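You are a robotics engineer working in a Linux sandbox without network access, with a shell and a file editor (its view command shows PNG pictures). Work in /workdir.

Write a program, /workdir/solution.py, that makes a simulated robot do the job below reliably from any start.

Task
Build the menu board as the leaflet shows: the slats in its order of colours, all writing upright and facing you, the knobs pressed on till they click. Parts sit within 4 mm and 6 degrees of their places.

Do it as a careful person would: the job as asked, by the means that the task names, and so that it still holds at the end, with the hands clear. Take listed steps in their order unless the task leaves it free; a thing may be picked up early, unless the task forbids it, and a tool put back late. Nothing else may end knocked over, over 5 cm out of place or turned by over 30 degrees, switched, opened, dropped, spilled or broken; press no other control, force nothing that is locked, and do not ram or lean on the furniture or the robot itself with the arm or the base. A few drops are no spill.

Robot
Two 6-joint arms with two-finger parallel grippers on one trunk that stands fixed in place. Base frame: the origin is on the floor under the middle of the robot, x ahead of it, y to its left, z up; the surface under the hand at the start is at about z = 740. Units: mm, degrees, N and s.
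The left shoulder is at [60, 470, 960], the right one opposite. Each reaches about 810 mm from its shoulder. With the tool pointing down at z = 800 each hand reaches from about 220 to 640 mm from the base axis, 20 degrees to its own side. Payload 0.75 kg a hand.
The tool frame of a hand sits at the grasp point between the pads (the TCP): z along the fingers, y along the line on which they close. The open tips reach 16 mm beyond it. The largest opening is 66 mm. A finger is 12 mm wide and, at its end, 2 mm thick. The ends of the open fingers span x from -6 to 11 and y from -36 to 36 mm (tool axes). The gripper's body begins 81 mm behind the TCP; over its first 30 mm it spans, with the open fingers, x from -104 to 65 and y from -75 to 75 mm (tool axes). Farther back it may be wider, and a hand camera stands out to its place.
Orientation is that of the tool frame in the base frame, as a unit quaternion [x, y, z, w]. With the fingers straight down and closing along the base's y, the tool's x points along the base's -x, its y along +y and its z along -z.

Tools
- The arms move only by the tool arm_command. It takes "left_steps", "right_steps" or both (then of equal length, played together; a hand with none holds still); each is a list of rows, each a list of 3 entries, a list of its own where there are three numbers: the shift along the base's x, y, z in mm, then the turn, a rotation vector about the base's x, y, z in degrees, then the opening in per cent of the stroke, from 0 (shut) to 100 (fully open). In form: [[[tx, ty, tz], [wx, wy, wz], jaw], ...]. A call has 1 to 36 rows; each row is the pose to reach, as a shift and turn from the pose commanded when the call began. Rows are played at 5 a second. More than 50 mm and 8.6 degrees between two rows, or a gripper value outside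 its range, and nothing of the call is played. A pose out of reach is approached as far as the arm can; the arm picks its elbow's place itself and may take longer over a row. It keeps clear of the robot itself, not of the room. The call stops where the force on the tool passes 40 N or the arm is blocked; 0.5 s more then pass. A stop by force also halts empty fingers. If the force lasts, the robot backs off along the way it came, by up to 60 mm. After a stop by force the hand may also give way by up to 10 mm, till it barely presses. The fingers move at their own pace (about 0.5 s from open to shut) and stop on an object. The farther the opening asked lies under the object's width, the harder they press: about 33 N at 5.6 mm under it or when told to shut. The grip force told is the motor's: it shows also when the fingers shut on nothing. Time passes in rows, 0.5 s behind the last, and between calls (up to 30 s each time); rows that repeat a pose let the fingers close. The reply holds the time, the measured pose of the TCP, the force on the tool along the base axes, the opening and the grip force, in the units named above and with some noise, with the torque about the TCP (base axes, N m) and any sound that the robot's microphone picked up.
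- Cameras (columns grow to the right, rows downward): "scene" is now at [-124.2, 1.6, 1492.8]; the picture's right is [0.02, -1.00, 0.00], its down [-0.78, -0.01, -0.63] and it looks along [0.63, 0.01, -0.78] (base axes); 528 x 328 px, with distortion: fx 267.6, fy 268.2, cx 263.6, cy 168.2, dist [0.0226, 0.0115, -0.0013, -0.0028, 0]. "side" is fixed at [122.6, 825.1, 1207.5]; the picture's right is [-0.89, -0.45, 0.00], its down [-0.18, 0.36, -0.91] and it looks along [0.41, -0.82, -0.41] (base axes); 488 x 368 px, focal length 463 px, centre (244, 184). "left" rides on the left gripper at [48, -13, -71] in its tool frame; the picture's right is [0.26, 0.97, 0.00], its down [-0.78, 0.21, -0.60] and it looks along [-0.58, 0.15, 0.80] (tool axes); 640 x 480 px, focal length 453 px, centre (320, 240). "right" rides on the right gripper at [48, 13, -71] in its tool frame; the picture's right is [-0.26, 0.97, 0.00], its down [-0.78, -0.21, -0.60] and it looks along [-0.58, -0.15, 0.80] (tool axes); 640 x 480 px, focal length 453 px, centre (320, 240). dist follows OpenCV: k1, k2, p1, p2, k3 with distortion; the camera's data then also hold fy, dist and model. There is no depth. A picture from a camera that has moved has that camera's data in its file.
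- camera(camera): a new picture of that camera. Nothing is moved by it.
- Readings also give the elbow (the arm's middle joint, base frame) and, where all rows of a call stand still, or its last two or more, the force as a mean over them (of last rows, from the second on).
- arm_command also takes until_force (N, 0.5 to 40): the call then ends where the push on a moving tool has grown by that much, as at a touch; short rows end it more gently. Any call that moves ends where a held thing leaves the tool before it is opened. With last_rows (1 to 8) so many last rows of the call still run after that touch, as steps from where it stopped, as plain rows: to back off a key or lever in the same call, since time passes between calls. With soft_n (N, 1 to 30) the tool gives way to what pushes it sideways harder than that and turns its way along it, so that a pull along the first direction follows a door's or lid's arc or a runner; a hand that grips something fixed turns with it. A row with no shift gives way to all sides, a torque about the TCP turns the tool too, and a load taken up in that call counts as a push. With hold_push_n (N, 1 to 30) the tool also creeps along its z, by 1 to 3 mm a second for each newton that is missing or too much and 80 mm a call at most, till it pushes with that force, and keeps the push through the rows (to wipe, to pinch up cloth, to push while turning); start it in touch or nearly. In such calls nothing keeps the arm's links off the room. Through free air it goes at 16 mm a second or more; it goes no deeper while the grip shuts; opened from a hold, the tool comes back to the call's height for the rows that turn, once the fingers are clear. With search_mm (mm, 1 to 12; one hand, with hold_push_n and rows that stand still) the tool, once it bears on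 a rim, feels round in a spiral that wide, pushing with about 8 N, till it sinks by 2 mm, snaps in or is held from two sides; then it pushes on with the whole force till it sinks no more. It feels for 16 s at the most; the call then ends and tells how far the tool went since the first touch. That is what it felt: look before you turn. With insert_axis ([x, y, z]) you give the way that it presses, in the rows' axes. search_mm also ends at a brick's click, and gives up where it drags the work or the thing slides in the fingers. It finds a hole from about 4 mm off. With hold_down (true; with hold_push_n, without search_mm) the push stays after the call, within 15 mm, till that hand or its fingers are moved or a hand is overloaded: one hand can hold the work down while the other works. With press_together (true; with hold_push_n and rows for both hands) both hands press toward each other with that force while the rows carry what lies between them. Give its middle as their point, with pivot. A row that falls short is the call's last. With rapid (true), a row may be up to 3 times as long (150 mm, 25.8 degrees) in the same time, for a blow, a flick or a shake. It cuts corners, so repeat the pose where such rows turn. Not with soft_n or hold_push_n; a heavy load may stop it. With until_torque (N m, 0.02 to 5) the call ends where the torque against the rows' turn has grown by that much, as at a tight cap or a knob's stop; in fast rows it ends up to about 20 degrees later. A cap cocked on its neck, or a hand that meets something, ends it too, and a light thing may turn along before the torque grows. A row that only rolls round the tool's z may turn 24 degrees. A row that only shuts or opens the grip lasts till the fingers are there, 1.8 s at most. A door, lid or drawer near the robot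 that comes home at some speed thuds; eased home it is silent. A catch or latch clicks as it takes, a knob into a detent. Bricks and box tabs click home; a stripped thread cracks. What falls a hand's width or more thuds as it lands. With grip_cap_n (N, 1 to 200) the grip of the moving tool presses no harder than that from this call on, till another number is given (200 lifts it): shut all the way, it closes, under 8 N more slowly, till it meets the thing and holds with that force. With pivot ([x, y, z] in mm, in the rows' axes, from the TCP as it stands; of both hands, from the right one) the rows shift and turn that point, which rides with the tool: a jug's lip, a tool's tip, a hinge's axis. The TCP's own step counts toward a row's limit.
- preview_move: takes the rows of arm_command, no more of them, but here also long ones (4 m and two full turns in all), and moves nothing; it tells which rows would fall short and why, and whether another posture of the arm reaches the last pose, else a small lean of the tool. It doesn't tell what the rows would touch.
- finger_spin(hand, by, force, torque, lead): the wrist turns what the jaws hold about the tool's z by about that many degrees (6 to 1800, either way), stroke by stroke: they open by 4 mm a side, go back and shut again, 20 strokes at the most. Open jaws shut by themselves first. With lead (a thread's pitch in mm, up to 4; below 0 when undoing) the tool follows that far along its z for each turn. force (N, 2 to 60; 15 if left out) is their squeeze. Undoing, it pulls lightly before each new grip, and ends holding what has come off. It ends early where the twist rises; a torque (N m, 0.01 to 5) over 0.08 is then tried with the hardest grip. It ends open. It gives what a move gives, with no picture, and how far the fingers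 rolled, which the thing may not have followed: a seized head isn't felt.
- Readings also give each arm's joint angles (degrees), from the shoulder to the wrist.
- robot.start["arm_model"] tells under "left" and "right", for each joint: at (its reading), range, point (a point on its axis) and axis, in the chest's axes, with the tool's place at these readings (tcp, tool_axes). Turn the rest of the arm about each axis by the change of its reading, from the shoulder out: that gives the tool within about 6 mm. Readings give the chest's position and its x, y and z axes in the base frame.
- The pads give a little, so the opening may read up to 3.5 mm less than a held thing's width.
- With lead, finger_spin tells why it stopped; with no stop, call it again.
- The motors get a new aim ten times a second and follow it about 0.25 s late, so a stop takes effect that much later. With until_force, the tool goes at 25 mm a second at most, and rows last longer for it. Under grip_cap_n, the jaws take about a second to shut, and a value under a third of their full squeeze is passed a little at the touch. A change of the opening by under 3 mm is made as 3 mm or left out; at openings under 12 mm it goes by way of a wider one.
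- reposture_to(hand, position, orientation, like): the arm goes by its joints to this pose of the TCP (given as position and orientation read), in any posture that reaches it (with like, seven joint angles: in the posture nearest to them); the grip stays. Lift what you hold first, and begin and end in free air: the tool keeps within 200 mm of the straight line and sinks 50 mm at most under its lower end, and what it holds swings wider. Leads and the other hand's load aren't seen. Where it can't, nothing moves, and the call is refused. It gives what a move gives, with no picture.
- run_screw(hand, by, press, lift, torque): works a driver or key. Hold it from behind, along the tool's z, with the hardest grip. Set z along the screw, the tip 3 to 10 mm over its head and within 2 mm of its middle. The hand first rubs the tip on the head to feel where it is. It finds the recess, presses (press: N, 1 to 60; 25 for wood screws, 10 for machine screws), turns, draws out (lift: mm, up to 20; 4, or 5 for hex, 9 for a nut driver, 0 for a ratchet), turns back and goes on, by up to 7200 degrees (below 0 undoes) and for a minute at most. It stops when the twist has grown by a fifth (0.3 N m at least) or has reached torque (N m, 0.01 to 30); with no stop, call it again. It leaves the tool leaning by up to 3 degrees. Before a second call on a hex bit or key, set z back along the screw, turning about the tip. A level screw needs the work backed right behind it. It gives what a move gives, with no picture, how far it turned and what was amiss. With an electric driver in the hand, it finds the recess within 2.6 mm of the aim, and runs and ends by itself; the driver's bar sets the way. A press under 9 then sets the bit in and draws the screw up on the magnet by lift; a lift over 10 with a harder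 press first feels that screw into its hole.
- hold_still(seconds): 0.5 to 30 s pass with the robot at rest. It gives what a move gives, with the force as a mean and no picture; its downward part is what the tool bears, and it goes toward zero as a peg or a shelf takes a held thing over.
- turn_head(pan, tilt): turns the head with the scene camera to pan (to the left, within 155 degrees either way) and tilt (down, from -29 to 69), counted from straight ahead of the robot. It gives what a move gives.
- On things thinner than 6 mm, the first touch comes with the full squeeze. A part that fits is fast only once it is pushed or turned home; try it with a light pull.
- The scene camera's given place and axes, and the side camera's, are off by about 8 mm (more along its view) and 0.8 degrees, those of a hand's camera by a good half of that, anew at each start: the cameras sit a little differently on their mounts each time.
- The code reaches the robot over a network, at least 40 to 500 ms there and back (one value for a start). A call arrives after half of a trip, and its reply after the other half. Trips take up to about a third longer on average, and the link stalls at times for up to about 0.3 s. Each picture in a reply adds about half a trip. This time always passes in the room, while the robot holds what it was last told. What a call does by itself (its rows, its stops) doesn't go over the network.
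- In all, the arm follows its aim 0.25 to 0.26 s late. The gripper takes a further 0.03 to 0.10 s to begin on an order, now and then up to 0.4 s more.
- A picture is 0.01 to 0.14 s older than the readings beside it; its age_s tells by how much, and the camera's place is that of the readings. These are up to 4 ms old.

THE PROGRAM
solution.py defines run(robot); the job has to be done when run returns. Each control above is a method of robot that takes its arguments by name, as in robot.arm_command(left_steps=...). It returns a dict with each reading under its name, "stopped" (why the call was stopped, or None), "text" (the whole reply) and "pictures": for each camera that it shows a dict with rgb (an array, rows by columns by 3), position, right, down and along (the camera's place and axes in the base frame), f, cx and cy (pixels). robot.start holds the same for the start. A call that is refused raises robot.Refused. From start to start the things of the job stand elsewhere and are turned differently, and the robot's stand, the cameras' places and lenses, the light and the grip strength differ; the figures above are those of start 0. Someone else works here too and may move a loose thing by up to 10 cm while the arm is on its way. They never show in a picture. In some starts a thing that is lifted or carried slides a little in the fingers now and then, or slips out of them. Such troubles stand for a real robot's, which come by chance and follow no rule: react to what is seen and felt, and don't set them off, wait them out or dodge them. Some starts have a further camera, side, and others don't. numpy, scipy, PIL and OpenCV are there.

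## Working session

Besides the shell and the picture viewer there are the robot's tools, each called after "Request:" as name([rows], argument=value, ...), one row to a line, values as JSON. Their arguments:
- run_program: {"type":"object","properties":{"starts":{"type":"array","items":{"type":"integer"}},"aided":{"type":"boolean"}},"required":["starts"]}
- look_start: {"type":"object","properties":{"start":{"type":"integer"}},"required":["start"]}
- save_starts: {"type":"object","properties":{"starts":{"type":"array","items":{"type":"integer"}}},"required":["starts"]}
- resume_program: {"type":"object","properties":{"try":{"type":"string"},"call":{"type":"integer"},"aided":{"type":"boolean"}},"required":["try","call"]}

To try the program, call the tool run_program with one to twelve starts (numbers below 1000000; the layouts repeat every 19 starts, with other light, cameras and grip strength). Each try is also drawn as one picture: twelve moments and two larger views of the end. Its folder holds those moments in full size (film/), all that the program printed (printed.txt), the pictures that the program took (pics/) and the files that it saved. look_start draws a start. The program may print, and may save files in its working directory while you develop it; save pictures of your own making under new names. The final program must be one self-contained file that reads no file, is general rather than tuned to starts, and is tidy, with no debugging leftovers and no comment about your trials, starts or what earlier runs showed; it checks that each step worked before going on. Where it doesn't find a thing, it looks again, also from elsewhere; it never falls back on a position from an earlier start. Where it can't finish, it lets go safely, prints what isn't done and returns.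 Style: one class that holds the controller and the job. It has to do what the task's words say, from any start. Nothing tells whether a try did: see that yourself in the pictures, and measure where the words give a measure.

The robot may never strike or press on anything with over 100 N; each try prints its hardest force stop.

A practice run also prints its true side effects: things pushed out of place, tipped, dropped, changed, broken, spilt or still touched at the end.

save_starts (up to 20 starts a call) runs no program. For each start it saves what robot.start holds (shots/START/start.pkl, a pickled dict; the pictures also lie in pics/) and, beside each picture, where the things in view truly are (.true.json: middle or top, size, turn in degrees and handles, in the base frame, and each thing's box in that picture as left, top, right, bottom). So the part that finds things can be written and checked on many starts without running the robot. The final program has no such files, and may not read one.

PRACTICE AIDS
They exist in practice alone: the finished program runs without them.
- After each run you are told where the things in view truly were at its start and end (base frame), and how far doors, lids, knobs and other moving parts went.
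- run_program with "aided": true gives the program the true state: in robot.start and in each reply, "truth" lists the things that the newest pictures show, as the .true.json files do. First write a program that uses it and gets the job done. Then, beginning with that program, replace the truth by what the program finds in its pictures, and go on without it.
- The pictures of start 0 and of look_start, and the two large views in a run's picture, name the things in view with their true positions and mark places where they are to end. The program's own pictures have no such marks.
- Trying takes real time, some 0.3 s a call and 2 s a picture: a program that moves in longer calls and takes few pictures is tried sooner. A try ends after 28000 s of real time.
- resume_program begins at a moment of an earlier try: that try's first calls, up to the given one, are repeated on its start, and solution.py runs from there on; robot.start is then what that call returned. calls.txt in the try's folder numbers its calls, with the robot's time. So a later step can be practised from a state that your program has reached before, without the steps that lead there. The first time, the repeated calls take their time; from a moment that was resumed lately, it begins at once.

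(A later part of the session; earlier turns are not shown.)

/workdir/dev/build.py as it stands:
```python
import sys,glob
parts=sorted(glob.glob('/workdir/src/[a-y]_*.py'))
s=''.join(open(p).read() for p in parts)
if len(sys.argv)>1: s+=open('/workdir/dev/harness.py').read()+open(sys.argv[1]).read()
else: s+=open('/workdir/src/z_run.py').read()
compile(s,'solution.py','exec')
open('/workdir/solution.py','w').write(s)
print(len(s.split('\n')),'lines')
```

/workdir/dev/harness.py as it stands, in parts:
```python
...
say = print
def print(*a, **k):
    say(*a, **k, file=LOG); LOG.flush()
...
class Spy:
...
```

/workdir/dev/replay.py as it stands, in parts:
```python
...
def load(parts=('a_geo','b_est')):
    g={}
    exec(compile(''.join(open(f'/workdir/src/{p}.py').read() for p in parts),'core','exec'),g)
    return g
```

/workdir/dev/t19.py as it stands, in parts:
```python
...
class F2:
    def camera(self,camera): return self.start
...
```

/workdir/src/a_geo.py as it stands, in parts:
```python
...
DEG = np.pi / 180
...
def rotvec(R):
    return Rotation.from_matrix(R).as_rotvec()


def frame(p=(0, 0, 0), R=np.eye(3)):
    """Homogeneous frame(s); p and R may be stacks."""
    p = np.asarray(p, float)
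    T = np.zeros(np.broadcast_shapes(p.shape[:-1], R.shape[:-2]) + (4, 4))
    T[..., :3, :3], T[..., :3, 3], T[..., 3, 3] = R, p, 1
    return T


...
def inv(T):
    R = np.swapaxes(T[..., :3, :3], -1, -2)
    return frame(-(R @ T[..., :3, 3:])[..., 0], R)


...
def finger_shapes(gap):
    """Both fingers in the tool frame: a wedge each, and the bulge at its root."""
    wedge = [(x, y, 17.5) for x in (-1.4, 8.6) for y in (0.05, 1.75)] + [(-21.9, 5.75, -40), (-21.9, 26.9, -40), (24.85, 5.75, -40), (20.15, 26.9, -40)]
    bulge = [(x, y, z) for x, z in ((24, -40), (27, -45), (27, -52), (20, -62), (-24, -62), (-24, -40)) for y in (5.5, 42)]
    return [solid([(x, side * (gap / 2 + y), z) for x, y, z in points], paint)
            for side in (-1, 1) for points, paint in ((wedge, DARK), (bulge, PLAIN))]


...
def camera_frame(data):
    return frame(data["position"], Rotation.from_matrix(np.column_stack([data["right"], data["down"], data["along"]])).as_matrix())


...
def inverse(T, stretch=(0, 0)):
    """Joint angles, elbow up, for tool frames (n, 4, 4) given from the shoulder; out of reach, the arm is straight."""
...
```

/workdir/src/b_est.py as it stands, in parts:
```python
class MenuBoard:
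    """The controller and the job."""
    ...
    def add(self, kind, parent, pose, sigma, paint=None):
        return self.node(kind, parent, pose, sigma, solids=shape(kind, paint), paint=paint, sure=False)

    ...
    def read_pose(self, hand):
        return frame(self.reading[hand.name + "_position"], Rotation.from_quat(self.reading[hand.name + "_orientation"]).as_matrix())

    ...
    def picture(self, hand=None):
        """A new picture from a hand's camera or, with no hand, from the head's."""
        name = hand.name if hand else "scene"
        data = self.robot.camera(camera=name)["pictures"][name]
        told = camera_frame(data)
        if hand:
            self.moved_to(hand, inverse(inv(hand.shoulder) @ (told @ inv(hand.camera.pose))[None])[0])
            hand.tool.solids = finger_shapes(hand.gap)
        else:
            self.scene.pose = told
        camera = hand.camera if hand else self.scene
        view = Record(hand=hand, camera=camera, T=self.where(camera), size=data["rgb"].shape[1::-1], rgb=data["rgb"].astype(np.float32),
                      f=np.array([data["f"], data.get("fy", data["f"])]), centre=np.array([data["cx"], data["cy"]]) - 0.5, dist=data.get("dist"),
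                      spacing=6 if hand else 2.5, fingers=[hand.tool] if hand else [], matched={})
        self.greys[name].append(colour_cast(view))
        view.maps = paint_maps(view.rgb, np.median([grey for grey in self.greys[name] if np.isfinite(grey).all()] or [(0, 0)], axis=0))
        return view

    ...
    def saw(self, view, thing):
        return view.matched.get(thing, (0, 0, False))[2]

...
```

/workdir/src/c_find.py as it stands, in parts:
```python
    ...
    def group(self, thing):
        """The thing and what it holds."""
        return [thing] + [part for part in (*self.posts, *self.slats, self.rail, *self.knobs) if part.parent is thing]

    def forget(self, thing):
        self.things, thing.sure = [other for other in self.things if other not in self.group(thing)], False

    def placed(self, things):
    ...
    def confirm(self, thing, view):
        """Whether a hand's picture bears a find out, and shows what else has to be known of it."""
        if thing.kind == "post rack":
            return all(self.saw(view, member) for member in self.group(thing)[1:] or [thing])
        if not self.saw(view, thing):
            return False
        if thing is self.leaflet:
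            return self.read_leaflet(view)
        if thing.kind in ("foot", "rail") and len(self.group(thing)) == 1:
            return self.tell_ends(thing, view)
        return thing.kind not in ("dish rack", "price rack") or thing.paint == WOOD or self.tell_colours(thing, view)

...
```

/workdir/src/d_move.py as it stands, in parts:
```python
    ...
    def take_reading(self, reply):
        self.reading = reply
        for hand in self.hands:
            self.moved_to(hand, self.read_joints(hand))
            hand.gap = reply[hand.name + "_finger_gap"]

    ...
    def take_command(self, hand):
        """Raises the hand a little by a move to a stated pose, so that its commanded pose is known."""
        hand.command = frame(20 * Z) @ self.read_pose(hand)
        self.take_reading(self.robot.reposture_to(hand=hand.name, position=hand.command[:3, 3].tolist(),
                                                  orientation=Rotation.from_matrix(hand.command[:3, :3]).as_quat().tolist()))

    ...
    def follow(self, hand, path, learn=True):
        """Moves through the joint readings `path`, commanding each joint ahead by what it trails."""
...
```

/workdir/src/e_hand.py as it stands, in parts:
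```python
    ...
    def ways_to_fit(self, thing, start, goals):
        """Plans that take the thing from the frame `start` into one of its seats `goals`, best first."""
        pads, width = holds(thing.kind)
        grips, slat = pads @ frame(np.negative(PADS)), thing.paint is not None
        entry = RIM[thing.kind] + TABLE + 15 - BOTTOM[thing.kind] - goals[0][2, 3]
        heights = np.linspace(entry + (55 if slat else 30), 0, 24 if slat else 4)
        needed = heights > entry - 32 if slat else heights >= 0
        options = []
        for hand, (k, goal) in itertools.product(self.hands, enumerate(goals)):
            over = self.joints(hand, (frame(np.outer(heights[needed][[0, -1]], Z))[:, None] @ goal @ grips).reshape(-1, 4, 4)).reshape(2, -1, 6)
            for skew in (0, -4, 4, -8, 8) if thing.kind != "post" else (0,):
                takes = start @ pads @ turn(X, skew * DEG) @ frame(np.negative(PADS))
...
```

```bash
cd /workdir; for f in e2 e3lib e7 e8 e10 t15 t19 t21 t22 t23; do echo "=== $f"; cat dev/$f.py; done; ls runs; ls runs/022_start24
```

```text
=== e2
DOWN=rot(np.pi*Y)
def grip_at(point,yaw,lean,pad=(3,0,10)):
    return frame(point,rot(yaw*DEG*Z)@rot(lean*DEG*Y)@DOWN)@frame(-np.array(pad))
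def err(m,h,G,part=None):
    W=m.where(part or h.tool);return (W-G)[:3,3],rotvec(W[:3,:3]@G[:3,:3].T)/DEG
def foot_test(m):
    r=m.robot;f=m.foot;F=m.where(f)
    best=[]
    for h in m.hands:
        for end in(-1,1):
            for yaw in(90,-90):
                for lean in(0,-8,8):
                    G=grip_at((end*140.35,0,6.5),yaw,lean,(3.6,0,17.5));q=m.joints(h,(F@G)[None])
                    if slack(q)[0]>3*DEG: best.append((abs(lean)+abs(q[0,5])/3-q[0,2]*5,h.name,G))
    _,h,G=min(best,key=lambda b:b[0]);h=getattr(m,h);print(h.name,show(F@G))
    m.travel(h,m.joints(h,(frame(50*Z)@F@G)[None])[0]);look(m,h,'hover')
    m.set_gap(h,27)
    for dz in(30,18,13):
        T=frame(dz*Z)@m.where(f)@G;m.glide(h,T);print(dz,err(m,h,T))
    look(m,h,'low')
    for dz in(6,0):
        T=frame(dz*Z)@m.where(f)@G;m.glide(h,T,learn=False);print(dz,err(m,h,T),r.last[h.name+'_ft_force'])
    m.set_gap(h,0);print('gap',h.gap,r.last[h.name+'_grasp_force'],err(m,h,T));look(m,h,'shut')
    checkpoint(m,'pinched')
    m.attach(f,h.tool,inv(m.where(h.tool))@m.where(f),spread(1,1));F=m.where(f);G=inv(F)@m.where(h.tool)
    for d,a in(((-50,0),0),((-100,0),0),((-140,0),0),((-140,0),15),((-140,0),30),((-140,0),45),((-140,0),20),((-140,0),-10),((-140,0),-35)):
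        goal=frame((*d,0))@F@turn(Z,a*DEG);T=goal@G
        try: m.glide(h,T,step=8,learn=False)
        except Failed as e: print(e);continue
        m.picture();print(d,a,'want',show(goal),'true',true_of(m,'menu board foot'),'tool err',err(m,h,T),'gap',h.gap,r.last[h.name+'_ft_force'],r.last[h.name+'_wrist_torque'])
        m.loosen(f,spread((2,8,0.5),(0.5,0.3,4)));look(m,h,'drag');print('     est',show(m.where(f)))
def post_test(m):
    r=m.robot;h=m.right;p=m.posts[1];goal=m.where(m.foot)@frame((124,0,88))
    best=[]
    for yaw in(0,180):
        for lean in range(-50,51,10):
            G=grip_at((0,0,32),yaw,lean)
            for k,sym in enumerate((0,np.pi)):
                T=np.array([frame(dz*Z)@A@G for A in(m.where(p),goal@turn(Z,sym)) for dz in(0,50)]);q=m.joints(h,T)
                if slack(q).min()>4*DEG:
                    c=m.clearance(h,q,44,[p]).min()
                    if c>5: best.append((abs(lean)-min(c,15)-q[:,2].min()*20,yaw,lean,sym))
    print(sorted(best)[:5]);_,yaw,lean,sym=min(best);G=grip_at((0,0,32),yaw,lean)
    m.set_gap(h,44)
    m.travel(h,m.joints(h,(frame(90*Z)@m.where(p)@G)[None])[0],15);look(m,h,'hover')
    for dz in(30,8,0):
        T=frame(dz*Z)@m.where(p)@G;m.glide(h,T);print(dz,err(m,h,T))
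    look(m,h,'open');m.set_gap(h,0);print('gap',h.gap,r.last['right_grasp_force'],err(m,h,T))
    m.attach(p,h.tool,inv(m.where(h.tool))@m.where(p),spread(1,1));h.load=p;print('in hand',show(inv(G)),show(p.pose))
    for dz in(10,25,50):
        m.glide(h,frame(dz*Z)@T,learn=False);print(dz,err(m,h,frame(dz*Z)@T),r.last['right_ft_force'])
    look(m,h,'lifted');print(m.x[p.slot]/spread(1,1),m.doubt(p,h.tool))
    def tool_for(dz): return frame(dz*Z)@m.where(m.foot)@frame((124,0,88))@turn(Z,sym)@inv(m.where(p))@m.where(h.tool)
    m.travel(h,m.joints(h,tool_for(45)[None])[0],15);look(m,h,'over');print(m.x[p.slot]/spread(1,1),m.doubt(p,m.foot))
    seen=[]
    for d in(130,130,200):
        Q=m.viewpoints(m.left,apply(m.where(p),[(0,0,-93),(0,0,-60),(0,0,-118),(20,20,-100),(-20,-20,-100)]),d,20,seen,8);seen.append(Q[0]);m.travel(m.left,Q[0]);look(m,m.left,'viewer');print(m.x[p.slot]/spread(1,1),m.doubt(p,m.foot))
    checkpoint(m,'post_over')
    for dz in(32,26,23,23,18,12,6,0,-4):
        T=tool_for(dz);m.glide(h,T,learn=dz>21);e=(m.where(p)@frame((0,0,-93))-m.where(m.foot)@frame((124,0,-5)))[:3,3];print(dz,'tip',e,err(m,h,T),r.last['right_ft_force'])
        if dz in(23,12,-4): m.picture(m.left)
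    look(m,m.left,'in');m.set_gap(h,44);m.glide(h,frame(90*Z)@m.where(h.tool));m.picture(m.left);m.picture();print(true_of(m,'grooved post'),true_of(m,'menu board foot'))
def run(robot):
    r=Spy(robot);m=MenuBoard(r);from_truth(m,robot.start['truth'])
    calibrate(m);checkpoint(m,'cal')
    (foot_test if m.where(m.foot)[0,3]>500 else post_test)(m)
=== e3lib
DOWN=rot(np.pi*Y)
def grip_at(point,yaw,lean,pad=(3,0,10)):
    return frame(point,rot(yaw*DEG*Z)@rot(lean*DEG*Y)@DOWN)@frame(-np.array(pad))
def err(m,h,G,part=None):
    W=m.where(part or h.tool);return (W-G)[:3,3],rotvec(W[:3,:3]@G[:3,:3].T)/DEG
def force(m,h): return m.robot.last[h.name+'_ft_force']
GR={'post':(32,44,(0,180)),'dish':(5,24,(0,180)),'price':(5,24,(0,180)),'rail':(2,48,(0,180)),'knob':(3,42,range(0,360,20))}
def choose(m,t,goals,lift,high,ignore=()):
    z,gap,yaws=GR[t.kind];best=[]
    for h in m.hands:
        for yaw in yaws:
            for lean in range(-50,51,10):
                G=grip_at((0,0,z),yaw,lean)
                for k,goal in enumerate(goals):
                    T=np.array([A@G for A in(m.where(t),frame(lift*Z)@m.where(t),goal,frame(high*Z)@goal)]);q=m.joints(h,T)
                    if slack(q).min()>4*DEG: best.append((abs(lean)*.6-min(q[:,2].min(),1)*30+np.abs(q[:,5]).max(),h.name,yaw,lean,k,q))
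    best.sort(key=lambda b:b[0]);out=[]
    for c,hn,yaw,lean,k,q in best[:60]:
        cl=m.clearance(getattr(m,hn),q,gap,[t,*ignore],alone=True).min()
        if cl>1.5: out.append((round(c-min(cl,10),1),hn,yaw,lean,k,round(cl,1)))
    print('choose',t.kind,len(best),sorted(out)[:3]);_,hn,yaw,lean,k,_=min(out)
    return getattr(m,hn),grip_at((0,0,z),yaw,lean),k
def pick(m,h,t,G,hover,lift):
    o=m.other(h)
    if np.abs(o.q-PARKED).max()>.1: m.travel(o,PARKED)
    m.set_gap(h,GR[t.kind][1])
    m.travel(h,m.joints(h,(frame((hover+25)*Z)@m.where(t)@G)[None])[0],15);m.glide(h,frame(hover*Z)@m.where(t)@G);look(m,h,'hover')
    for dz in(hover/2,6,0):
        T=frame(dz*Z)@m.where(t)@G;m.glide(h,T);print(dz,err(m,h,T))
    m.set_gap(h,0);print('gap',h.gap,m.robot.last[h.name+'_grasp_force'],err(m,h,T))
    m.attach(t,h.tool,inv(m.where(h.tool))@m.where(t),spread(1,1.5));h.load=t
    m.glide(h,frame(lift*Z)@T,learn=False);print('lifted',err(m,h,frame(lift*Z)@T),force(m,h))
    look(m,h,'lifted');print(m.x[t.slot]/spread(1,1),m.doubt(t,h.tool))
def tool_for(m,h,local,dz): return frame(dz*Z)@m.where(m.foot)@local@inv(m.where(h.load))@m.where(h.tool)
def put(m,h,t,local,entry,lows,name,tip=0):
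    m.travel(h,m.joints(h,tool_for(m,h,local,entry+35)[None])[0],15);m.glide(h,tool_for(m,h,local,entry+18));look(m,h,'over');print(m.x[t.slot]/spread(1,1),m.doubt(t,m.foot))
    for dz in(entry+9,entry+3,*lows):
        T=tool_for(m,h,local,dz);m.glide(h,T,learn=dz>entry);e=(m.where(t)@frame(tip*Z)-m.where(m.foot)@local@frame((tip+dz)*Z))[:3,3];print(dz,'tip',e,err(m,h,T)[1],force(m,h))
        if dz==entry+3:
            look(m,h,'entry');print('   est',show(m.where(t)),'true',true_of(m,name,m.where(t)[:3,3]),'foot',show(m.where(m.foot)),true_of(m,'menu board foot'))
def release(m,h,t,local,name,up=70):
    look(m,h,'in');m.set_gap(h,GR[t.kind][1]);h.load=None;m.attach(t,m.foot,local,spread(.5,.4))
    m.glide(h,frame(up*Z)@m.where(h.tool),learn=False);look(m,h,'after');m.picture();print('   est',show(m.where(t)),'true',true_of(m,name,m.where(t)[:3,3]),'foot',true_of(m,'menu board foot'))
def do_post(m,t,x):
    L=[frame((x,0,88))@turn(Z,a) for a in(0,np.pi)];h,G,k=choose(m,t,[m.where(m.foot)@l for l in L],45,55)
    pick(m,h,t,G,70,45);put(m,h,t,L[k],20,(14,6,0,-4),'grooved post',-93);release(m,h,t,L[k],'grooved post',90)
def do_slat(m,t,level):
    x=-39.5 if t.kind=='dish' else 84.5;L=frame((x,0,31+32*level));entry=160-L[2,3];low=max(0,(100 if t.kind=='dish' else 125)-L[2,3])
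    h,G,k=choose(m,t,[frame(low*Z)@m.where(m.foot)@L],40,entry-low+70)
    pick(m,h,t,G,40,45);put(m,h,t,L,entry+37,(entry+20,entry+10,entry+3,entry-8,entry-20,low),t.kind+' slat');release(m,h,t,L,t.kind+' slat',entry-low+50)
def resync(m,h,up=0):
    T=frame(up*Z)@m.read_pose(h)
    m.take_reading(m.robot.reposture_to(hand=h.name,position=T[:3,3].tolist(),orientation=Rotation.from_matrix(T[:3,:3]).as_quat().tolist()));h.command=T
=== e7
exec(open('/workdir/dev/e3lib.py').read())
NAMES={'post':'grooved post','dish':'dish slat','price':'price slat','rail':'top rail','knob':'post knob'}
_look=MenuBoard.study
def study(m,v):
    _look(m,v)
    if not hasattr(v,'done'): v.done=1;overlay(m,v,'v%03d'%m.robot.n)
    return v
MenuBoard.study=study
_feel=MenuBoard.feel_way
def feel(m,h,goal,entry,aside):
    n=m.robot.n;ok=_feel(m,h,goal,entry,aside);b=frame(BOTTOM[h.load.kind]*Z)
    print('  feel',m.robot.n,ok,'steps',m.robot.n-n,aside,(inv(goal@b)@m.where(h.load)@b)[:3,3]-(0,0,entry),m.x[h.load.slot][3:]/DEG,force(m,h));return ok
MenuBoard.feel_way=feel
def fit(m,t,places):
    t0=time.process_time();P=m.ways_to_fit(t,m.where(t),[m.where(m.foot)@p for p in places]);p=P[0];L=places[p.goal];h=p.hand
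    print(t.kind,m.robot.n,h.name,'cost %.0f low %.0f'%(p.cost,p.low),show(p.grip),'%.1fs'%(time.process_time()-t0))
    m.take(t,p);over=m.seat(p,L)
    m.glide(h,over(p.low if p.low else -3),step=5,learn=False);print('  down',(inv(m.where(m.foot)@L)@m.where(t))[:3,3],force(m,h))
    if t.kind=='knob': checkpoint(m,'knob');return
    p.clear=max(p.top-p.low,80 if t.kind=='post' else 45);m.let_go(p,m.foot,L,spread(.3,.15));v=m.look(h);m.picture()
    print('  after',v.matched.get(id(t)),show(m.where(t)),true_of(m,NAMES[t.kind],m.where(t)[:3,3]),true_of(m,'menu board foot'))
def run(robot):
    r=Spy(robot);m=restore(r,'007_start14/ck_cal.pkl')
    for t,x in zip(m.posts,HOLES): fit(m,t,[frame((x,0,88))@turn(Z,a) for a in(0,np.pi)])
    checkpoint(m,'posts')
    for level,c in enumerate((YELLOW,BLUE,RED,GREEN)):
        for k,x in(('dish',-39.5),('price',84.5)): fit(m,m.slats[k,c],[frame((x,0,31+32*level))])
        checkpoint(m,'level%d'%level)
    fit(m,m.rail,[frame((0,0,157))]);checkpoint(m,'rail')
    fit(m,m.knobs[0],[frame((124,0,183))@turn(Z,a*DEG) for a in range(0,360,45)])
=== e8
exec(open('/workdir/dev/e3lib.py').read())
def run(robot):
    r=Spy(robot);m=restore(r,'019_start14/ck_knob.pkl');h=m.right;t=h.load
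    T0=m.read_pose(h);goal=m.where(m.foot)@frame((124,0,183))
    print('q',h.q/DEG,'cmd-read',(h.command-T0)[:3,3],rotvec(h.command[:3,:3]@T0[:3,:3].T)/DEG)
    for i in range(14):
        e=(m.where(t)-goal)[:3,3];a=rotvec(m.read_pose(h)[:3,:3]@T0[:3,:3].T)
        C=frame(h.command[:3,3]-(.8*e[0],.8*e[1],4),rot(-.6*a)@h.command[:3,:3])
        try: m.send(h,[C]*3)
        except Failed as x: print(x);break
        m.picture();T=m.read_pose(h)
        print(i,'e',(m.where(t)-goal)[:3,3],'a',rotvec(T[:3,:3]@T0[:3,:3].T)/DEG,'cmd-read',(h.command-T)[:3,3],rotvec(h.command[:3,:3]@T[:3,:3].T)/DEG,'dq',(inverse(inv(h.shoulder)@h.command[None])[0]-h.q)/DEG,force(m,h),r.last['right_wrist_torque'],h.gap,true_of(m,'post knob',goal[:3,3]),true_of(m,'menu board foot'))
        if 'click' in r.last['text']: print(r.last['text']);break
    look(m,h)
=== e10
NAMES={'foot':'menu board foot','rail':'top rail','knob':'post knob','post':'grooved post','dish':'dish slat','price':'price slat'}
_study=MenuBoard.study
def study(m,v):
    _study(m,v)
    if not hasattr(v,'done'):
        v.done=1;overlay(m,v,'v%03d'%m.robot.n)
        print('  look',m.robot.n,v.hand.name if v.hand else 'scene',' '.join('%s%s:%d/%d'%('' if m.saw(v,t) else '!',t.kind,*v.matched[t][:2]) for t in m.things if v.matched.get(t,(0,0))[1]>9 and (not m.saw(v,t) or t.parent is not None and 'rack' not in t.parent.kind)))
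    return v
MenuBoard.study=study
def compare(m,truth):
    out=[]
    for t in m.things:
        if t.kind in NAMES:
            T=m.where(t);c=min((x for x in truth if x['name']==NAMES[t.kind]),key=lambda x:np.linalg.norm(x['centre']-T[:3,3]))
            out.append((np.linalg.norm(c['centre']-T[:3,3]),abs(wrap(heading(T)-c['yaw']*DEG))/DEG*(t.kind!='knob'),t.kind))
    return 'worst %.1f mm %s, %.1f deg %s'%(max(out)[0],max(out)[2],*max(o[1:] for o in out))
def run(robot):
    r=Spy(robot);m=MenuBoard(r);m.make_things()
    try: m.survey()
    finally:
        checkpoint(m,'survey');say(compare(m,robot.start['truth']),m.order,[s.paint for s in m.slats],time.process_time())
=== t15
import pickle,numpy as np,sys,glob,json,cv2
src=''.join(open(p).read() for p in sorted(glob.glob('/workdir/src/[a-y]_*.py')))+open('/workdir/dev/harness.py').read()
__name__='offline';exec(src)
class Fake:
    n=0
    def camera(self,camera):
        d=json.load(open(self.file+'.json'));d['rgb']=cv2.imread(self.file+'.png')[:,:,::-1];return {'pictures':{camera:d}}
def shot(m,h,file):
    m.robot.file=file;d=json.load(open(file+'.json'))
    told=frame(d["position"], Rotation.from_matrix(np.column_stack([d["right"], d["down"], d["along"]])).as_matrix())
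    T=told@inv(h.camera.pose);m.reading[h.name+'_position']=T[:3,3];m.reading[h.name+'_orientation']=Rotation.from_matrix(T[:3,:3]).as_quat()
    return m.picture(h)
def residuals(m,v,t):
    e=m.expected_edges(v,[t],m.x);px=project(v,e.points)[0];o=edge_offsets(v,e,px,np.full(len(px),4.))
    key=np.round(np.arctan2(e.normal[:,1],e.normal[:,0])/DEG/30).astype(int)*1000+e.solid
    for k in np.unique(key):
        s=key==k
        if s.sum()>2 and np.isfinite(o[s]).any(): print('  ',t.kind,'solid',e.solid[s][0],'n',s.sum(),'local',e.local[s].mean(0).round(),'depth %.0f'%e.depth[s].mean(),'off med %.2f sd %.2f'%(np.nanmedian(o[s]),np.nanstd(o[s])))
=== t19
exec(open('t15.py').read())
NAMES={'foot':'menu board foot','rail':'top rail','knob':'post knob','post rack':'grooved post','dish rack':'dish slat','price rack':'price slat'}
class F2:
    def camera(self,camera): return self.start
ims=[]
for s in map(int,sys.argv[1:]):
    r=Fake();m=restore(r,f'021_start{s}/ck_parked.pkl');r.file=sorted(glob.glob(f'../runs/021_start{s}/pics/*_scene.png'))[-1][:-4];tr=json.load(open(f'../shots/{s%19}/pics/000_scene.true.json'))['things']
    m.greys['scene']=[];m.make_things();v=m.picture();t0=time.time();print('START',s)
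    spots=grid(np.arange(170,880,6),np.arange(-560,520,6))
    for t in m.loose:
        ok=m.find(t,v,spots)
        T=m.where(t);c=[(np.array(x['centre'][:2]),x['yaw']) for x in tr if x['name']==NAMES.get(t.kind)]
        if 'rack' in t.kind: c=[(np.mean([x[0] for x in c],0),c[0][1])]
        if ok and c: c=min(c,key=lambda x:np.linalg.norm(x[0]-T[:2,3]));print('   err',T[:2,3]-c[0],round(wrap(heading(T)-c[1]*DEG)/DEG))
        else: print('   ',ok,v.matched.get(t))
    overlay(m,v,'/tmp/o%d'%s)
=== t21
exec(open('t15.py').read())
for s,p,a in ((24,(368,340),-98),(27,(588,304),-65),(28,(396,234),-81),(21,(458,300),-75),(26,(448,316),-84)):
    r=Fake();m=restore(r,f'021_start{s}/ck_parked.pkl');r.file=sorted(glob.glob(f'../runs/021_start{s}/pics/*_scene.png'))[-1][:-4];m.greys['scene']=[];m.make_things();v=m.picture()
    t=m.racks['dish'];t.pose=np.eye(4);pl=m.placed(m.group(t));g=m.greys['scene'][0]
    im=cv2.GaussianBlur(v.rgb,(0,0),.6)+4;st=np.hypot(np.log(im[...,0]/im[...,1])-g[0],np.log(im[...,2]/im[...,1])-g[1]);li=np.log(im.mean(2));dk=cv2.medianBlur(np.uint8(im.mean(2)),31);dk=np.log(dk+1.)-li
    out=[]
    for mp,w in ((v.maps[TINTED].copy(),2.5),(v.maps[TINTED].copy(),7),(ramp(st,.08,.25),2.5),(ramp(st,.08,.25),7),(np.maximum(ramp(st,.08,.25),ramp(dk,.3,.6)),2.5)):
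        v.maps[TINTED]=mp;sc=[]
        for k in(0,1,-1):
            c=np.r_[p,740]+k*60*rot(a*DEG*Z)@Y
            sc.append(scan(v,pl,c+grid(range(-8,9,2),range(-8,9,2),0),(a+np.arange(-3,4,1.5))*DEG,w).max())
        out.append('%.2f/%.2f'%(sc[0],max(sc[1:])))
    print(s,out)
=== t22
exec(open('t15.py').read())
from scipy.optimize import least_squares
f='../runs/002_start0/pics/010_left';d=json.load(open(f+'.json'));im=cv2.imread(f+'.png')
v=Record(T=frame(d['position'],np.column_stack([d['right'],d['down'],d['along']])),f=np.array([d['f']]*2),centre=np.array([d['cx'],d['cy']])-.5,dist=d.get('dist'))
L0=frame((729.6,46.5,740),rot(-87.4*DEG*Z)@rot(-30*DEG*X));L=lambda p:L0@frame(p[:3],rot(p[3:]))
pts=np.array([(210,0,0),(-210,0,0),(-210,0,297.)]);px=(np.array([(20.5,691.5),(563.5,747),(543,1143)])-(0,576)+.5)/1.2-.5
r=least_squares(lambda p:np.r_[(project(v,apply(L(p),pts))[0]-px).ravel(),p[:3]/300,p[3:]],np.zeros(6));print(r.x,r.fun)
u,w=np.meshgrid(np.arange(-220,220,1/3),np.arange(305,-10,-1/3));q=project(v,apply(L(r.x),np.stack([u,0*u,w],-1).reshape(-1,3)))[0].reshape(*u.shape,2).astype(np.float32)
o=cv2.remap(im,q[...,0],q[...,1],cv2.INTER_CUBIC)
for x in range(-200,201,20): cv2.putText(o,str(x),(int((x+220)*3)-10,12),0,.4,(0,0,255));cv2.line(o,(int((x+220)*3),14),(int((x+220)*3),24),(0,0,255))
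cv2.imwrite('/tmp/a.png',o)
=== t23
exec(open('t15.py').read())
for run in ('022_start27','022_start24'):
  m=restore(Fake(),run+'/ck_survey.pkl')
  for h in m.hands: print(np.array(h.mounts)[:,:3,3].T)
m=restore(Fake(),'019_start14/ck_knob.pkl') if 0 else None
for s in range(8):
    d=pickle.load(open(f'../shots/{s}/start.pkl','rb'));print(d['left_position'],d['left_orientation'],d['pictures']['left']['position'],d['left_joint angles'],[k for k in d['pictures']['left']])
002_start0
003_start0
004_start0
004_start3
004_start6
005_start1
006_start0
006_start3
007_start14
007_start7
008_start14
009_start14
010_start14
011_start14
012_start14
013_start14
014_start14
015_start14
016_start14
017_start14
018_start14
019_start14
020_start14
021_start19
021_start20
021_start21
021_start22
021_start23
021_start24
021_start25
021_start26
021_start27
021_start28
022_start24
022_start27
calls.txt
ck_survey.pkl
film
film.png
log.txt
pics
printed.txt
solution.py
v009.jpg
v011.jpg
v013.jpg
v016.jpg
v018.jpg
v020.jpg
v023.jpg
v025.jpg
v027.jpg
v029.jpg
v031.jpg
v033.jpg
```

```bash
cd /workdir/dev; cat > t24.py <<'E'
exec(open('t15.py').read())
for s in range(10):
    d=pickle.load(open(f'../shots/{s}/start.pkl','rb'))
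    for n in ('left','right'):
        T=frame(d[n+'_position'],Rotation.from_quat(d[n+'_orientation']).as_matrix());C=camera_frame(d['pictures'][n])
        M=inv(T)@C
        sh=np.add(d["chest position"], d["arm_model"][n]["point"][1])
        q=inverse(inv(frame(sh))@T[None])[0]/DEG
        print(s,n,M[:3,3],rotvec(M[:3,:3])/DEG,'tcp diff',np.add(d['chest position'],d['arm_model'][n]['tcp'])-T[:3,3],np.round(q,2),d[n+'_joint angles'])
print(d['pictures']['left'].keys(), {k:v for k,v in d['pictures']['left'].items() if k!='rgb'})
print(d['arm_model']['left'])
E
python3 t24.py; cat ../runs/022_start24/calls.txt | head -20; cat ../runs/022_start24/pics/009_left.json
```

```text
0 left [ 47.21 -12.77 -70.51] [-31.09 -24.09  72.44] tcp diff [0.3 0.2 0.1] [-54.9   31.12  52.41   0.01  97.87 -54.55] [54.8, 31.2, 0.0, 52.3, 0.1, 97.9, 54.5]
0 right [ 48.48  12.48 -70.97] [-25.75 -33.53 100.83] tcp diff [0.4 0.4 0.1] [29.87  7.83 90.91  0.07 82.55 29.63] [29.9, 8.0, 0.0, 90.7, 0.0, 82.6, 29.7]
1 left [ 47.67 -11.97 -70.48] [-31.15 -23.87  72.35] tcp diff [-0.2  0.2  0.1] [-60.67  18.24  61.88  -0.03 101.21 -60.33] [60.7, 18.3, 0.0, 61.9, 0.1, 101.2, 60.3]
1 right [ 47.74  11.71 -70.76] [-25.77 -33.24 100.78] tcp diff [-0.1  0.2  0.1] [50.97 11.82 74.44 -0.03 95.04 50.74] [51.0, 11.9, 0.0, 74.4, 0.0, 95.0, 50.7]
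2 left [ 47.72 -11.37 -70.28] [-31.14 -24.03  72.29] tcp diff [-0.1  0.3  0. ] [-52.26  18.49  75.77   0.07  87.13 -51.92] [52.2, 18.5, 0.0, 75.8, 0.0, 87.0, 51.9]
2 right [ 47.62  11.89 -70.91] [-25.67 -33.36 100.79] tcp diff [-0.1  0.2 -0.2] [42.49 15.24 84.29 -0.05 81.6  42.16] [42.5, 15.4, 0.0, 84.2, 0.0, 81.7, 42.1]
3 left [ 48.99 -12.78 -70.48] [-31.14 -23.99  72.43] tcp diff [0.  0.2 0. ] [-53.91  25.97  65.29   0.12  90.08 -53.68] [53.8, 26.0, 0.0, 65.3, 0.0, 90.0, 53.6]
3 right [ 47.43  13.43 -70.92] [-25.8  -33.41 100.87] tcp diff [0.2 0.1 0. ] [38.5  -1.26 88.16  0.1  94.34 38.28] [38.5, -1.2, 0.0, 88.1, 0.1, 94.3, 38.3]
4 left [ 47.25 -13.01 -70.5 ] [-31.15 -23.94  72.46] tcp diff [ 0.   0.3 -0.1] [-53.3   23.69  62.27  -0.12  95.42 -52.97] [53.3, 23.7, 0.0, 62.3, 0.1, 95.4, 52.9]
4 right [ 48.66  12.74 -70.99] [-25.58 -33.34 100.83] tcp diff [ 0.1  0.1 -0.1] [33.94  8.24 82.79  0.   90.21 33.82] [33.9, 8.4, 0.0, 82.7, 0.0, 90.3, 33.8]
5 left [ 47.82 -13.57 -70.61] [-31.09 -23.93  72.38] tcp diff [-0.1  0.2 -0.1] [-60.93  19.88  61.94   0.06  99.46 -60.57] [60.9, 19.9, 0.0, 61.9, 0.0, 99.5, 60.6]
5 right [ 48.3   13.04 -70.79] [-25.66 -33.39 100.81] tcp diff [ 0.1  0.3 -0.2] [39.42  2.34 94.91 -0.1  83.71 39.2 ] [39.4, 2.5, 0.0, 94.8, 0.0, 83.7, 39.2]
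6 left [ 48.1  -13.88 -70.02] [-31.13 -23.95  72.42] tcp diff [ 0.   0.1 -0.2] [-53.74  25.3   68.77   0.04  87.33 -53.4 ] [53.7, 25.4, 0.0, 68.7, 0.0, 87.3, 53.4]
6 right [ 51.24  14.24 -68.59] [-25.67 -33.35 100.84] tcp diff [ 0.1  0.3 -0.2] [40.52  7.08 83.29 -0.02 90.85 40.29] [40.5, 7.2, 0.0, 83.2, 0.0, 90.9, 40.3]
7 left [ 48.95 -13.29 -70.29] [-31.09 -23.9   72.44] tcp diff [-0.1 -0.2 -0.2] [-61.08  21.14  59.42   0.06 100.72 -60.84] [61.1, 21.2, 0.0, 59.3, 0.1, 100.7, 60.8]
7 right [ 47.88  13.49 -70.94] [-25.77 -33.3  100.81] tcp diff [ 0.3 -0.1 -0.1] [40.66  7.82 88.81 -0.01 84.59 40.44] [40.6, 7.9, 0.0, 88.7, 0.0, 84.6, 40.4]
8 left [ 47.45 -13.08 -70.5 ] [-31.1  -23.91  72.46] tcp diff [-0.2  0.1  0.2] [-61.25  22.17  61.37   0.05  97.73 -61.01] [61.2, 22.2, 0.0, 61.3, 0.0, 97.8, 61.0]
8 right [ 48.86  12.53 -70.83] [-25.65 -33.42 100.78] tcp diff [ 0.1 -0.3  0.3] [26.99  2.27 98.76  0.06 80.1  26.86] [27.0, 2.3, 0.0, 98.6, 0.0, 80.2, 26.8]
9 left [ 47.37 -12.37 -70.39] [-31.12 -23.99  72.39] tcp diff [-0.1  0.  -0.1] [-62.07  27.35  53.87  -0.07 100.11 -61.74] [62.1, 27.4, 0.0, 53.9, 0.1, 100.0, 61.8]
9 right [ 48.48  12.36 -70.82] [-25.66 -33.42 100.86] tcp diff [-0.1  0.1 -0.2] [18.64 12.37 81.87  0.04 86.95 18.41] [18.7, 12.5, 0.0, 81.8, 0.0, 86.9, 18.5]
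dict_keys(['position', 'right', 'down', 'along', 'f', 'cx', 'cy', 'age_s', 'rgb']) {'position': array([ 239.3,   29.7, 1115.5]), 'right': array([-0.25,  0.97,  0.02]), 'down': array([0.78, 0.19, 0.59]), 'along': array([ 0.57,  0.17, -0.81]), 'f': 453.2, 'cx': 320.0, 'cy': 240.0, 'age_s': 0.024}
{'at': [62.07, 27.37, 0.0, 53.92, 0.13, 100.0, 61.76], 'range': [[-175.0, 175.0], [-104.0, 70.0], [0.0, 0.0], [2.0, 178.0], [-175.0, 175.0], [-105.0, 126.0], [-175.0, 175.0]], 'point': [[60.0, 470.0, -48.0], [60.0, 470.0, 0.0], [60.0, 470.0, 0.0], [149.4, 301.4, 239.1], [242.0, 126.8, 269.4], [288.3, 39.5, 284.5], [287.0, 41.4, 179.8]], 'axis': [[0.0, 0.0, -1.0], [0.8835, 0.4684, 0.0], [0.0, 0.0, 0.0], [0.8835, 0.4684, 0.0], [-0.463, 0.8733, -0.1515], [0.8836, 0.4681, -0.0022], [0.0125, -0.0188, 0.9997]], 'slides': [False, False, False, False, False, False, False], 'tcp': [285.9, 43.2, 84.8], 'tool_axes': [[-0.9999, 0.0049, 0.0118], [0.0051, 0.9998, 0.0188], [-0.0117, 0.0188, -0.9998]]}
1 1.1 s reposture_to
2 1.4 s camera
3 2.9 s reposture_to
4 3.3 s camera
5 8.2 s arm_command
6 11.6 s arm_command
7 12.1 s camera
8 27.0 s arm_command
9 27.4 s camera
10 31.8 s arm_command
11 32.1 s camera
12 36.5 s arm_command
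13 36.9 s camera
14 47.0 s arm_command
15 50.3 s arm_command
16 50.7 s camera
17 55.9 s arm_command
18 56.3 s camera
19 64.7 s arm_command
20 65.1 s cameracat: ../runs/022_start24/pics/009_left.json: No such file or directory
```

```bash
cd /workdir; cat > dev/e11.py <<'E'
def run(robot):
    r=Spy(robot);m=MenuBoard(r);h=m.left;m.take_command(h)
    for k in range(5):
        m.follow(h,[h.q+np.array([4,-2,3,5,-2,8])*DEG*k2/2 for k2 in (1,2)])
        T=m.read_pose(h)
        for j in range(3):
            c=r.camera(camera='left');C=camera_frame(c['pictures']['left'])
            if k+j==0: say([x for x in c],c['text'][:300])
            say(k,j,(inv(T)@C)[:3,3],rotvec((inv(T)@C)[:3,:3])/DEG,c['pictures']['left']['age_s'],np.subtract(c.get('left_position',0),T[:3,3]))
        c=r.hold_still(seconds=1);say('  creep',np.subtract(c['left_position'],T[:3,3]))
E
python3 dev/build.py dev/e11.py
```

```text
1288 lines
```

Request:
run_program(starts=[24], aided=true)

```text
start 24: the program ran to its end; ended at 27 s after 26 calls; force stops 0; side effects: none; picture: runs/023_start24/film.png
truly, at the start (base frame, mm): menu board foot middle [464.0, 28.0, 755.0], turned 65.0 degrees; grooved post middle [416.0, -303.0, 839.0], turned -95.0 degrees; grooved post middle [495.0, -310.0, 839.0], turned -95.0 degrees; grooved post middle [575.0, -317.0, 839.0], turned -95.0 degrees; dish slat middle [405.0, 341.0, 761.0], turned -97.0 degrees; dish slat middle [286.0, 355.0, 761.0], turned -97.0 degrees; dish slat middle [465.0, 334.0, 761.0], turned -97.0 degrees; dish slat middle [346.0, 348.0, 761.0], turned -97.0 degrees; price slat middle [347.0, -215.0, 761.0], turned -90.0 degrees; price slat middle [467.0, -215.0, 761.0], turned -90.0 degrees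; price slat middle [287.0, -215.0, 761.0], turned -90.0 degrees; price slat middle [407.0, -215.0, 761.0], turned -90.0 degrees; top rail middle [308.0, -25.0, 753.0], turned -97.0 degrees; post knob middle [217.0, -47.0, 753.0], turned -7.0 degrees; post knob middle [230.0, -334.0, 753.0], turned -104.0 degrees; post knob middle [241.0, -155.0, 753.0], turned 72.0 degrees
truly, at the end (base frame, mm): menu board foot middle [464.0, 28.0, 755.0], turned 65.0 degrees; grooved post middle [416.0, -303.0, 839.0], turned -95.0 degrees; grooved post middle [495.0, -310.0, 839.0], turned -95.0 degrees; grooved post middle [575.0, -317.0, 839.0], turned -95.0 degrees; dish slat middle [405.0, 341.0, 761.0], turned -97.0 degrees; dish slat middle [286.0, 355.0, 761.0], turned -97.0 degrees; dish slat middle [465.0, 334.0, 761.0], turned -97.0 degrees; dish slat middle [346.0, 348.0, 761.0], turned -97.0 degrees; price slat middle [347.0, -215.0, 761.0], turned -90.0 degrees; price slat middle [467.0, -215.0, 761.0], turned -90.0 degrees; price slat middle [287.0, -215.0, 761.0], turned -90.0 degrees; price slat middle [407.0, -215.0, 761.0], turned -90.0 degrees; top rail middle [308.0, -25.0, 753.0], turned -97.0 degrees; post knob middle [217.0, -47.0, 753.0], turned -7.0 degrees; post knob middle [230.0, -334.0, 753.0], turned -104.0 degrees; post knob middle [241.0, -155.0, 753.0], turned 72.0 degrees
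['stopped', 'text', 'taken', 'truth', 'pictures'] taken
0 0 [ 48.29 -11.51 -70.39] [-31.21 -24.08  72.5 ] 0.083 [ -313.5  -121.5 -1076.3]
0 1 [ 48.29 -11.51 -70.39] [-31.21 -24.08  72.5 ] 0.099 [ -313.5  -121.5 -1076.3]
0 2 [ 48.3  -11.41 -70.38] [-31.21 -24.08  72.49] 0.088 [ -313.5  -121.5 -1076.3]
  creep [0.3 0.7 0.4]
1 0 [ 48.51 -11.91 -70.57] [-30.98 -24.05  72.45] 0.089 [ -345.3  -154.5 -1078.9]
1 1 [ 48.52 -11.81 -70.56] [-30.98 -24.05  72.45] 0.085 [ -345.3  -154.5 -1078.9]
1 2 [ 48.52 -11.81 -70.56] [-30.98 -24.05  72.45] 0.091 [ -345.3  -154.5 -1078.9]
  creep [0.  0.4 0.1]
2 0 [ 48.49 -12.03 -70.57] [-31.   -24.04  72.55] 0.105 [ -374.1  -191.7 -1080.2]
2 1 [ 48.51 -11.93 -70.56] [-31.   -24.04  72.54] 0.077 [ -374.1  -191.7 -1080.2]
2 2 [ 48.51 -11.93 -70.56] [-31.   -24.04  72.54] 0.09 [ -374.1  -191.7 -1080.2]
  creep [-0.1  0.3  0.1]
3 0 [ 48.84 -12.2  -70.33] [-30.94 -24.07  72.52] 0.104 [ -399.4  -227.8 -1085. ]
3 1 [ 48.93 -12.22 -70.36] [-30.94 -24.07  72.52] 0.073 [ -399.4  -227.8 -1085. ]
3 2 [ 48.96 -12.13 -70.34] [-30.95 -24.06  72.52] 0.076 [ -399.4  -227.8 -1085. ]
  creep [-0.1  0.4  0. ]
4 0 [ 48.65 -11.7  -70.59] [-30.91 -24.09  72.78] 0.074 [ -419.3  -268.4 -1089.3]
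4 1 [ 48.65 -11.7  -70.59] [-30.91 -24.09  72.77] 0.103 [ -419.3  -268.4 -1089.3]
4 2 [ 48.76 -11.6  -70.68] [-30.91 -24.09  72.77] 0.085 [ -419.3  -268.4 -1089.3]
  creep [0.2 0.2 0.4]
```

```bash
cd /workdir; cat > dev/e11.py <<'E'
def run(robot):
    r=Spy(robot);m=MenuBoard(r)
    for h in m.hands:
      for k in range(4):
        if k==1: m.take_command(h)
        if k>1: m.follow(h,[h.q+np.array([14*(-1)**k,-4,8,15,-8,38])*DEG*k2/4 for k2 in (1,2,3,4)])
        m.take_reading(r.hold_still(seconds=2));T=m.read_pose(h)
        c=r.camera(camera=h.name);C=camera_frame(c['pictures'][h.name])
        say(k,(inv(T)@C)[:3,3],rotvec((inv(T)@C)[:3,:3])/DEG)
E
python3 dev/build.py dev/e11.py
```

```text
1287 lines
```

Request:
run_program(starts=[6], aided=true)

```text
start 6: the program ran to its end; ended at 38 s after 22 calls; force stops 0; side effects: none; picture: runs/024_start6/film.png
truly, at the start (base frame, mm): menu board foot middle [494.0, -25.0, 755.0], turned -111.0 degrees; grooved post middle [390.0, -386.0, 839.0], turned -79.0 degrees; grooved post middle [469.0, -371.0, 839.0], turned -79.0 degrees; grooved post middle [548.0, -356.0, 839.0], turned -79.0 degrees; dish slat middle [491.0, 314.0, 761.0], turned -70.0 degrees; dish slat middle [378.0, 273.0, 761.0], turned -70.0 degrees; dish slat middle [548.0, 334.0, 761.0], turned -70.0 degrees; dish slat middle [435.0, 294.0, 761.0], turned -70.0 degrees; price slat middle [449.0, -240.0, 761.0], turned -96.0 degrees; price slat middle [569.0, -253.0, 761.0], turned -96.0 degrees; price slat middle [390.0, -234.0, 761.0], turned -96.0 degrees; price slat middle [509.0, -247.0, 761.0], turned -96.0 degrees; top rail middle [296.0, 46.0, 753.0], turned -94.0 degrees; post knob middle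 [358.0, 64.0, 753.0], turned 108.0 degrees; post knob middle [302.0, -346.0, 753.0], turned -172.0 degrees; post knob middle [261.0, -364.0, 753.0], turned -101.0 degrees
truly, at the end (base frame, mm): menu board foot middle [494.0, -25.0, 755.0], turned -111.0 degrees; grooved post middle [390.0, -386.0, 839.0], turned -79.0 degrees; grooved post middle [469.0, -371.0, 839.0], turned -79.0 degrees; grooved post middle [548.0, -356.0, 839.0], turned -79.0 degrees; dish slat middle [491.0, 314.0, 761.0], turned -70.0 degrees; dish slat middle [378.0, 273.0, 761.0], turned -70.0 degrees; dish slat middle [548.0, 334.0, 761.0], turned -70.0 degrees; dish slat middle [435.0, 294.0, 761.0], turned -70.0 degrees; price slat middle [449.0, -240.0, 761.0], turned -96.0 degrees; price slat middle [569.0, -253.0, 761.0], turned -96.0 degrees; price slat middle [390.0, -234.0, 761.0], turned -96.0 degrees; price slat middle [509.0, -247.0, 761.0], turned -96.0 degrees; top rail middle [296.0, 46.0, 753.0], turned -94.0 degrees; post knob middle [358.0, 64.0, 753.0], turned 108.0 degrees; post knob middle [302.0, -346.0, 753.0], turned -172.0 degrees; post knob middle [261.0, -364.0, 753.0], turned -101.0 degrees
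0 [ 48.1  -13.98 -70.02] [-31.15 -23.91  72.42]
1 [ 48.23 -13.96 -70.29] [-31.17 -24.03  72.4 ]
2 [ 47.78 -13.73 -70.61] [-31.14 -23.93  72.49]
3 [ 47.17 -13.4  -70.75] [-31.16 -24.01  72.43]
0 [ 51.74  14.2  -68.51] [-25.73 -33.41 100.79]
1 [ 51.17  14.11 -69.05] [-25.66 -33.37 100.81]
2 [ 51.72  13.62 -68.52] [-25.71 -33.32 100.81]
3 [ 51.82  13.12 -68.3 ] [-25.68 -33.35 100.69]
```

```bash
cd /workdir; python3 - <<'E'
import re
p='src/b_est.py';s=open(p).read()
old=s[s.index('        name = hand.name if hand else "scene"\n'):s.index('        camera = hand.camera if hand else self.scene')]
new='''        name = hand.name if hand else "scene"
        if hand:
            self.take_reading(self.robot.hold_still(seconds=0.5))
            hand.tool.solids = finger_shapes(hand.gap)
        data = self.robot.camera(camera=name)["pictures"][name]
        if not hand:
            self.scene.pose = camera_frame(data)
'''
s=s.replace(old,new);open(p,'w').write(s)
p='src/c_find.py';s=open(p).read()
s=s.replace('''            return all(self.saw(view, member) for member in self.group(thing)[1:] or [thing])
''','''            for member in self.group(thing):
                member.sure = member.sure or self.saw(view, member)
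            return all(member.sure for member in self.group(thing)[1:] or [thing])
''')
s=s.replace('''        self.things, thing.sure = [other for other in self.things if other not in self.group(thing)], False
''','''        for member in self.group(thing):
            self.things.remove(member)
            member.sure = False
''')
open(p,'w').write(s)
p='src/e_hand.py';s=open(p).read()
s=s.replace('thing.paint is not None','thing in self.slats');open(p,'w').write(s)
E
python3 dev/build.py dev/e10.py
```

```text
1302 lines
```

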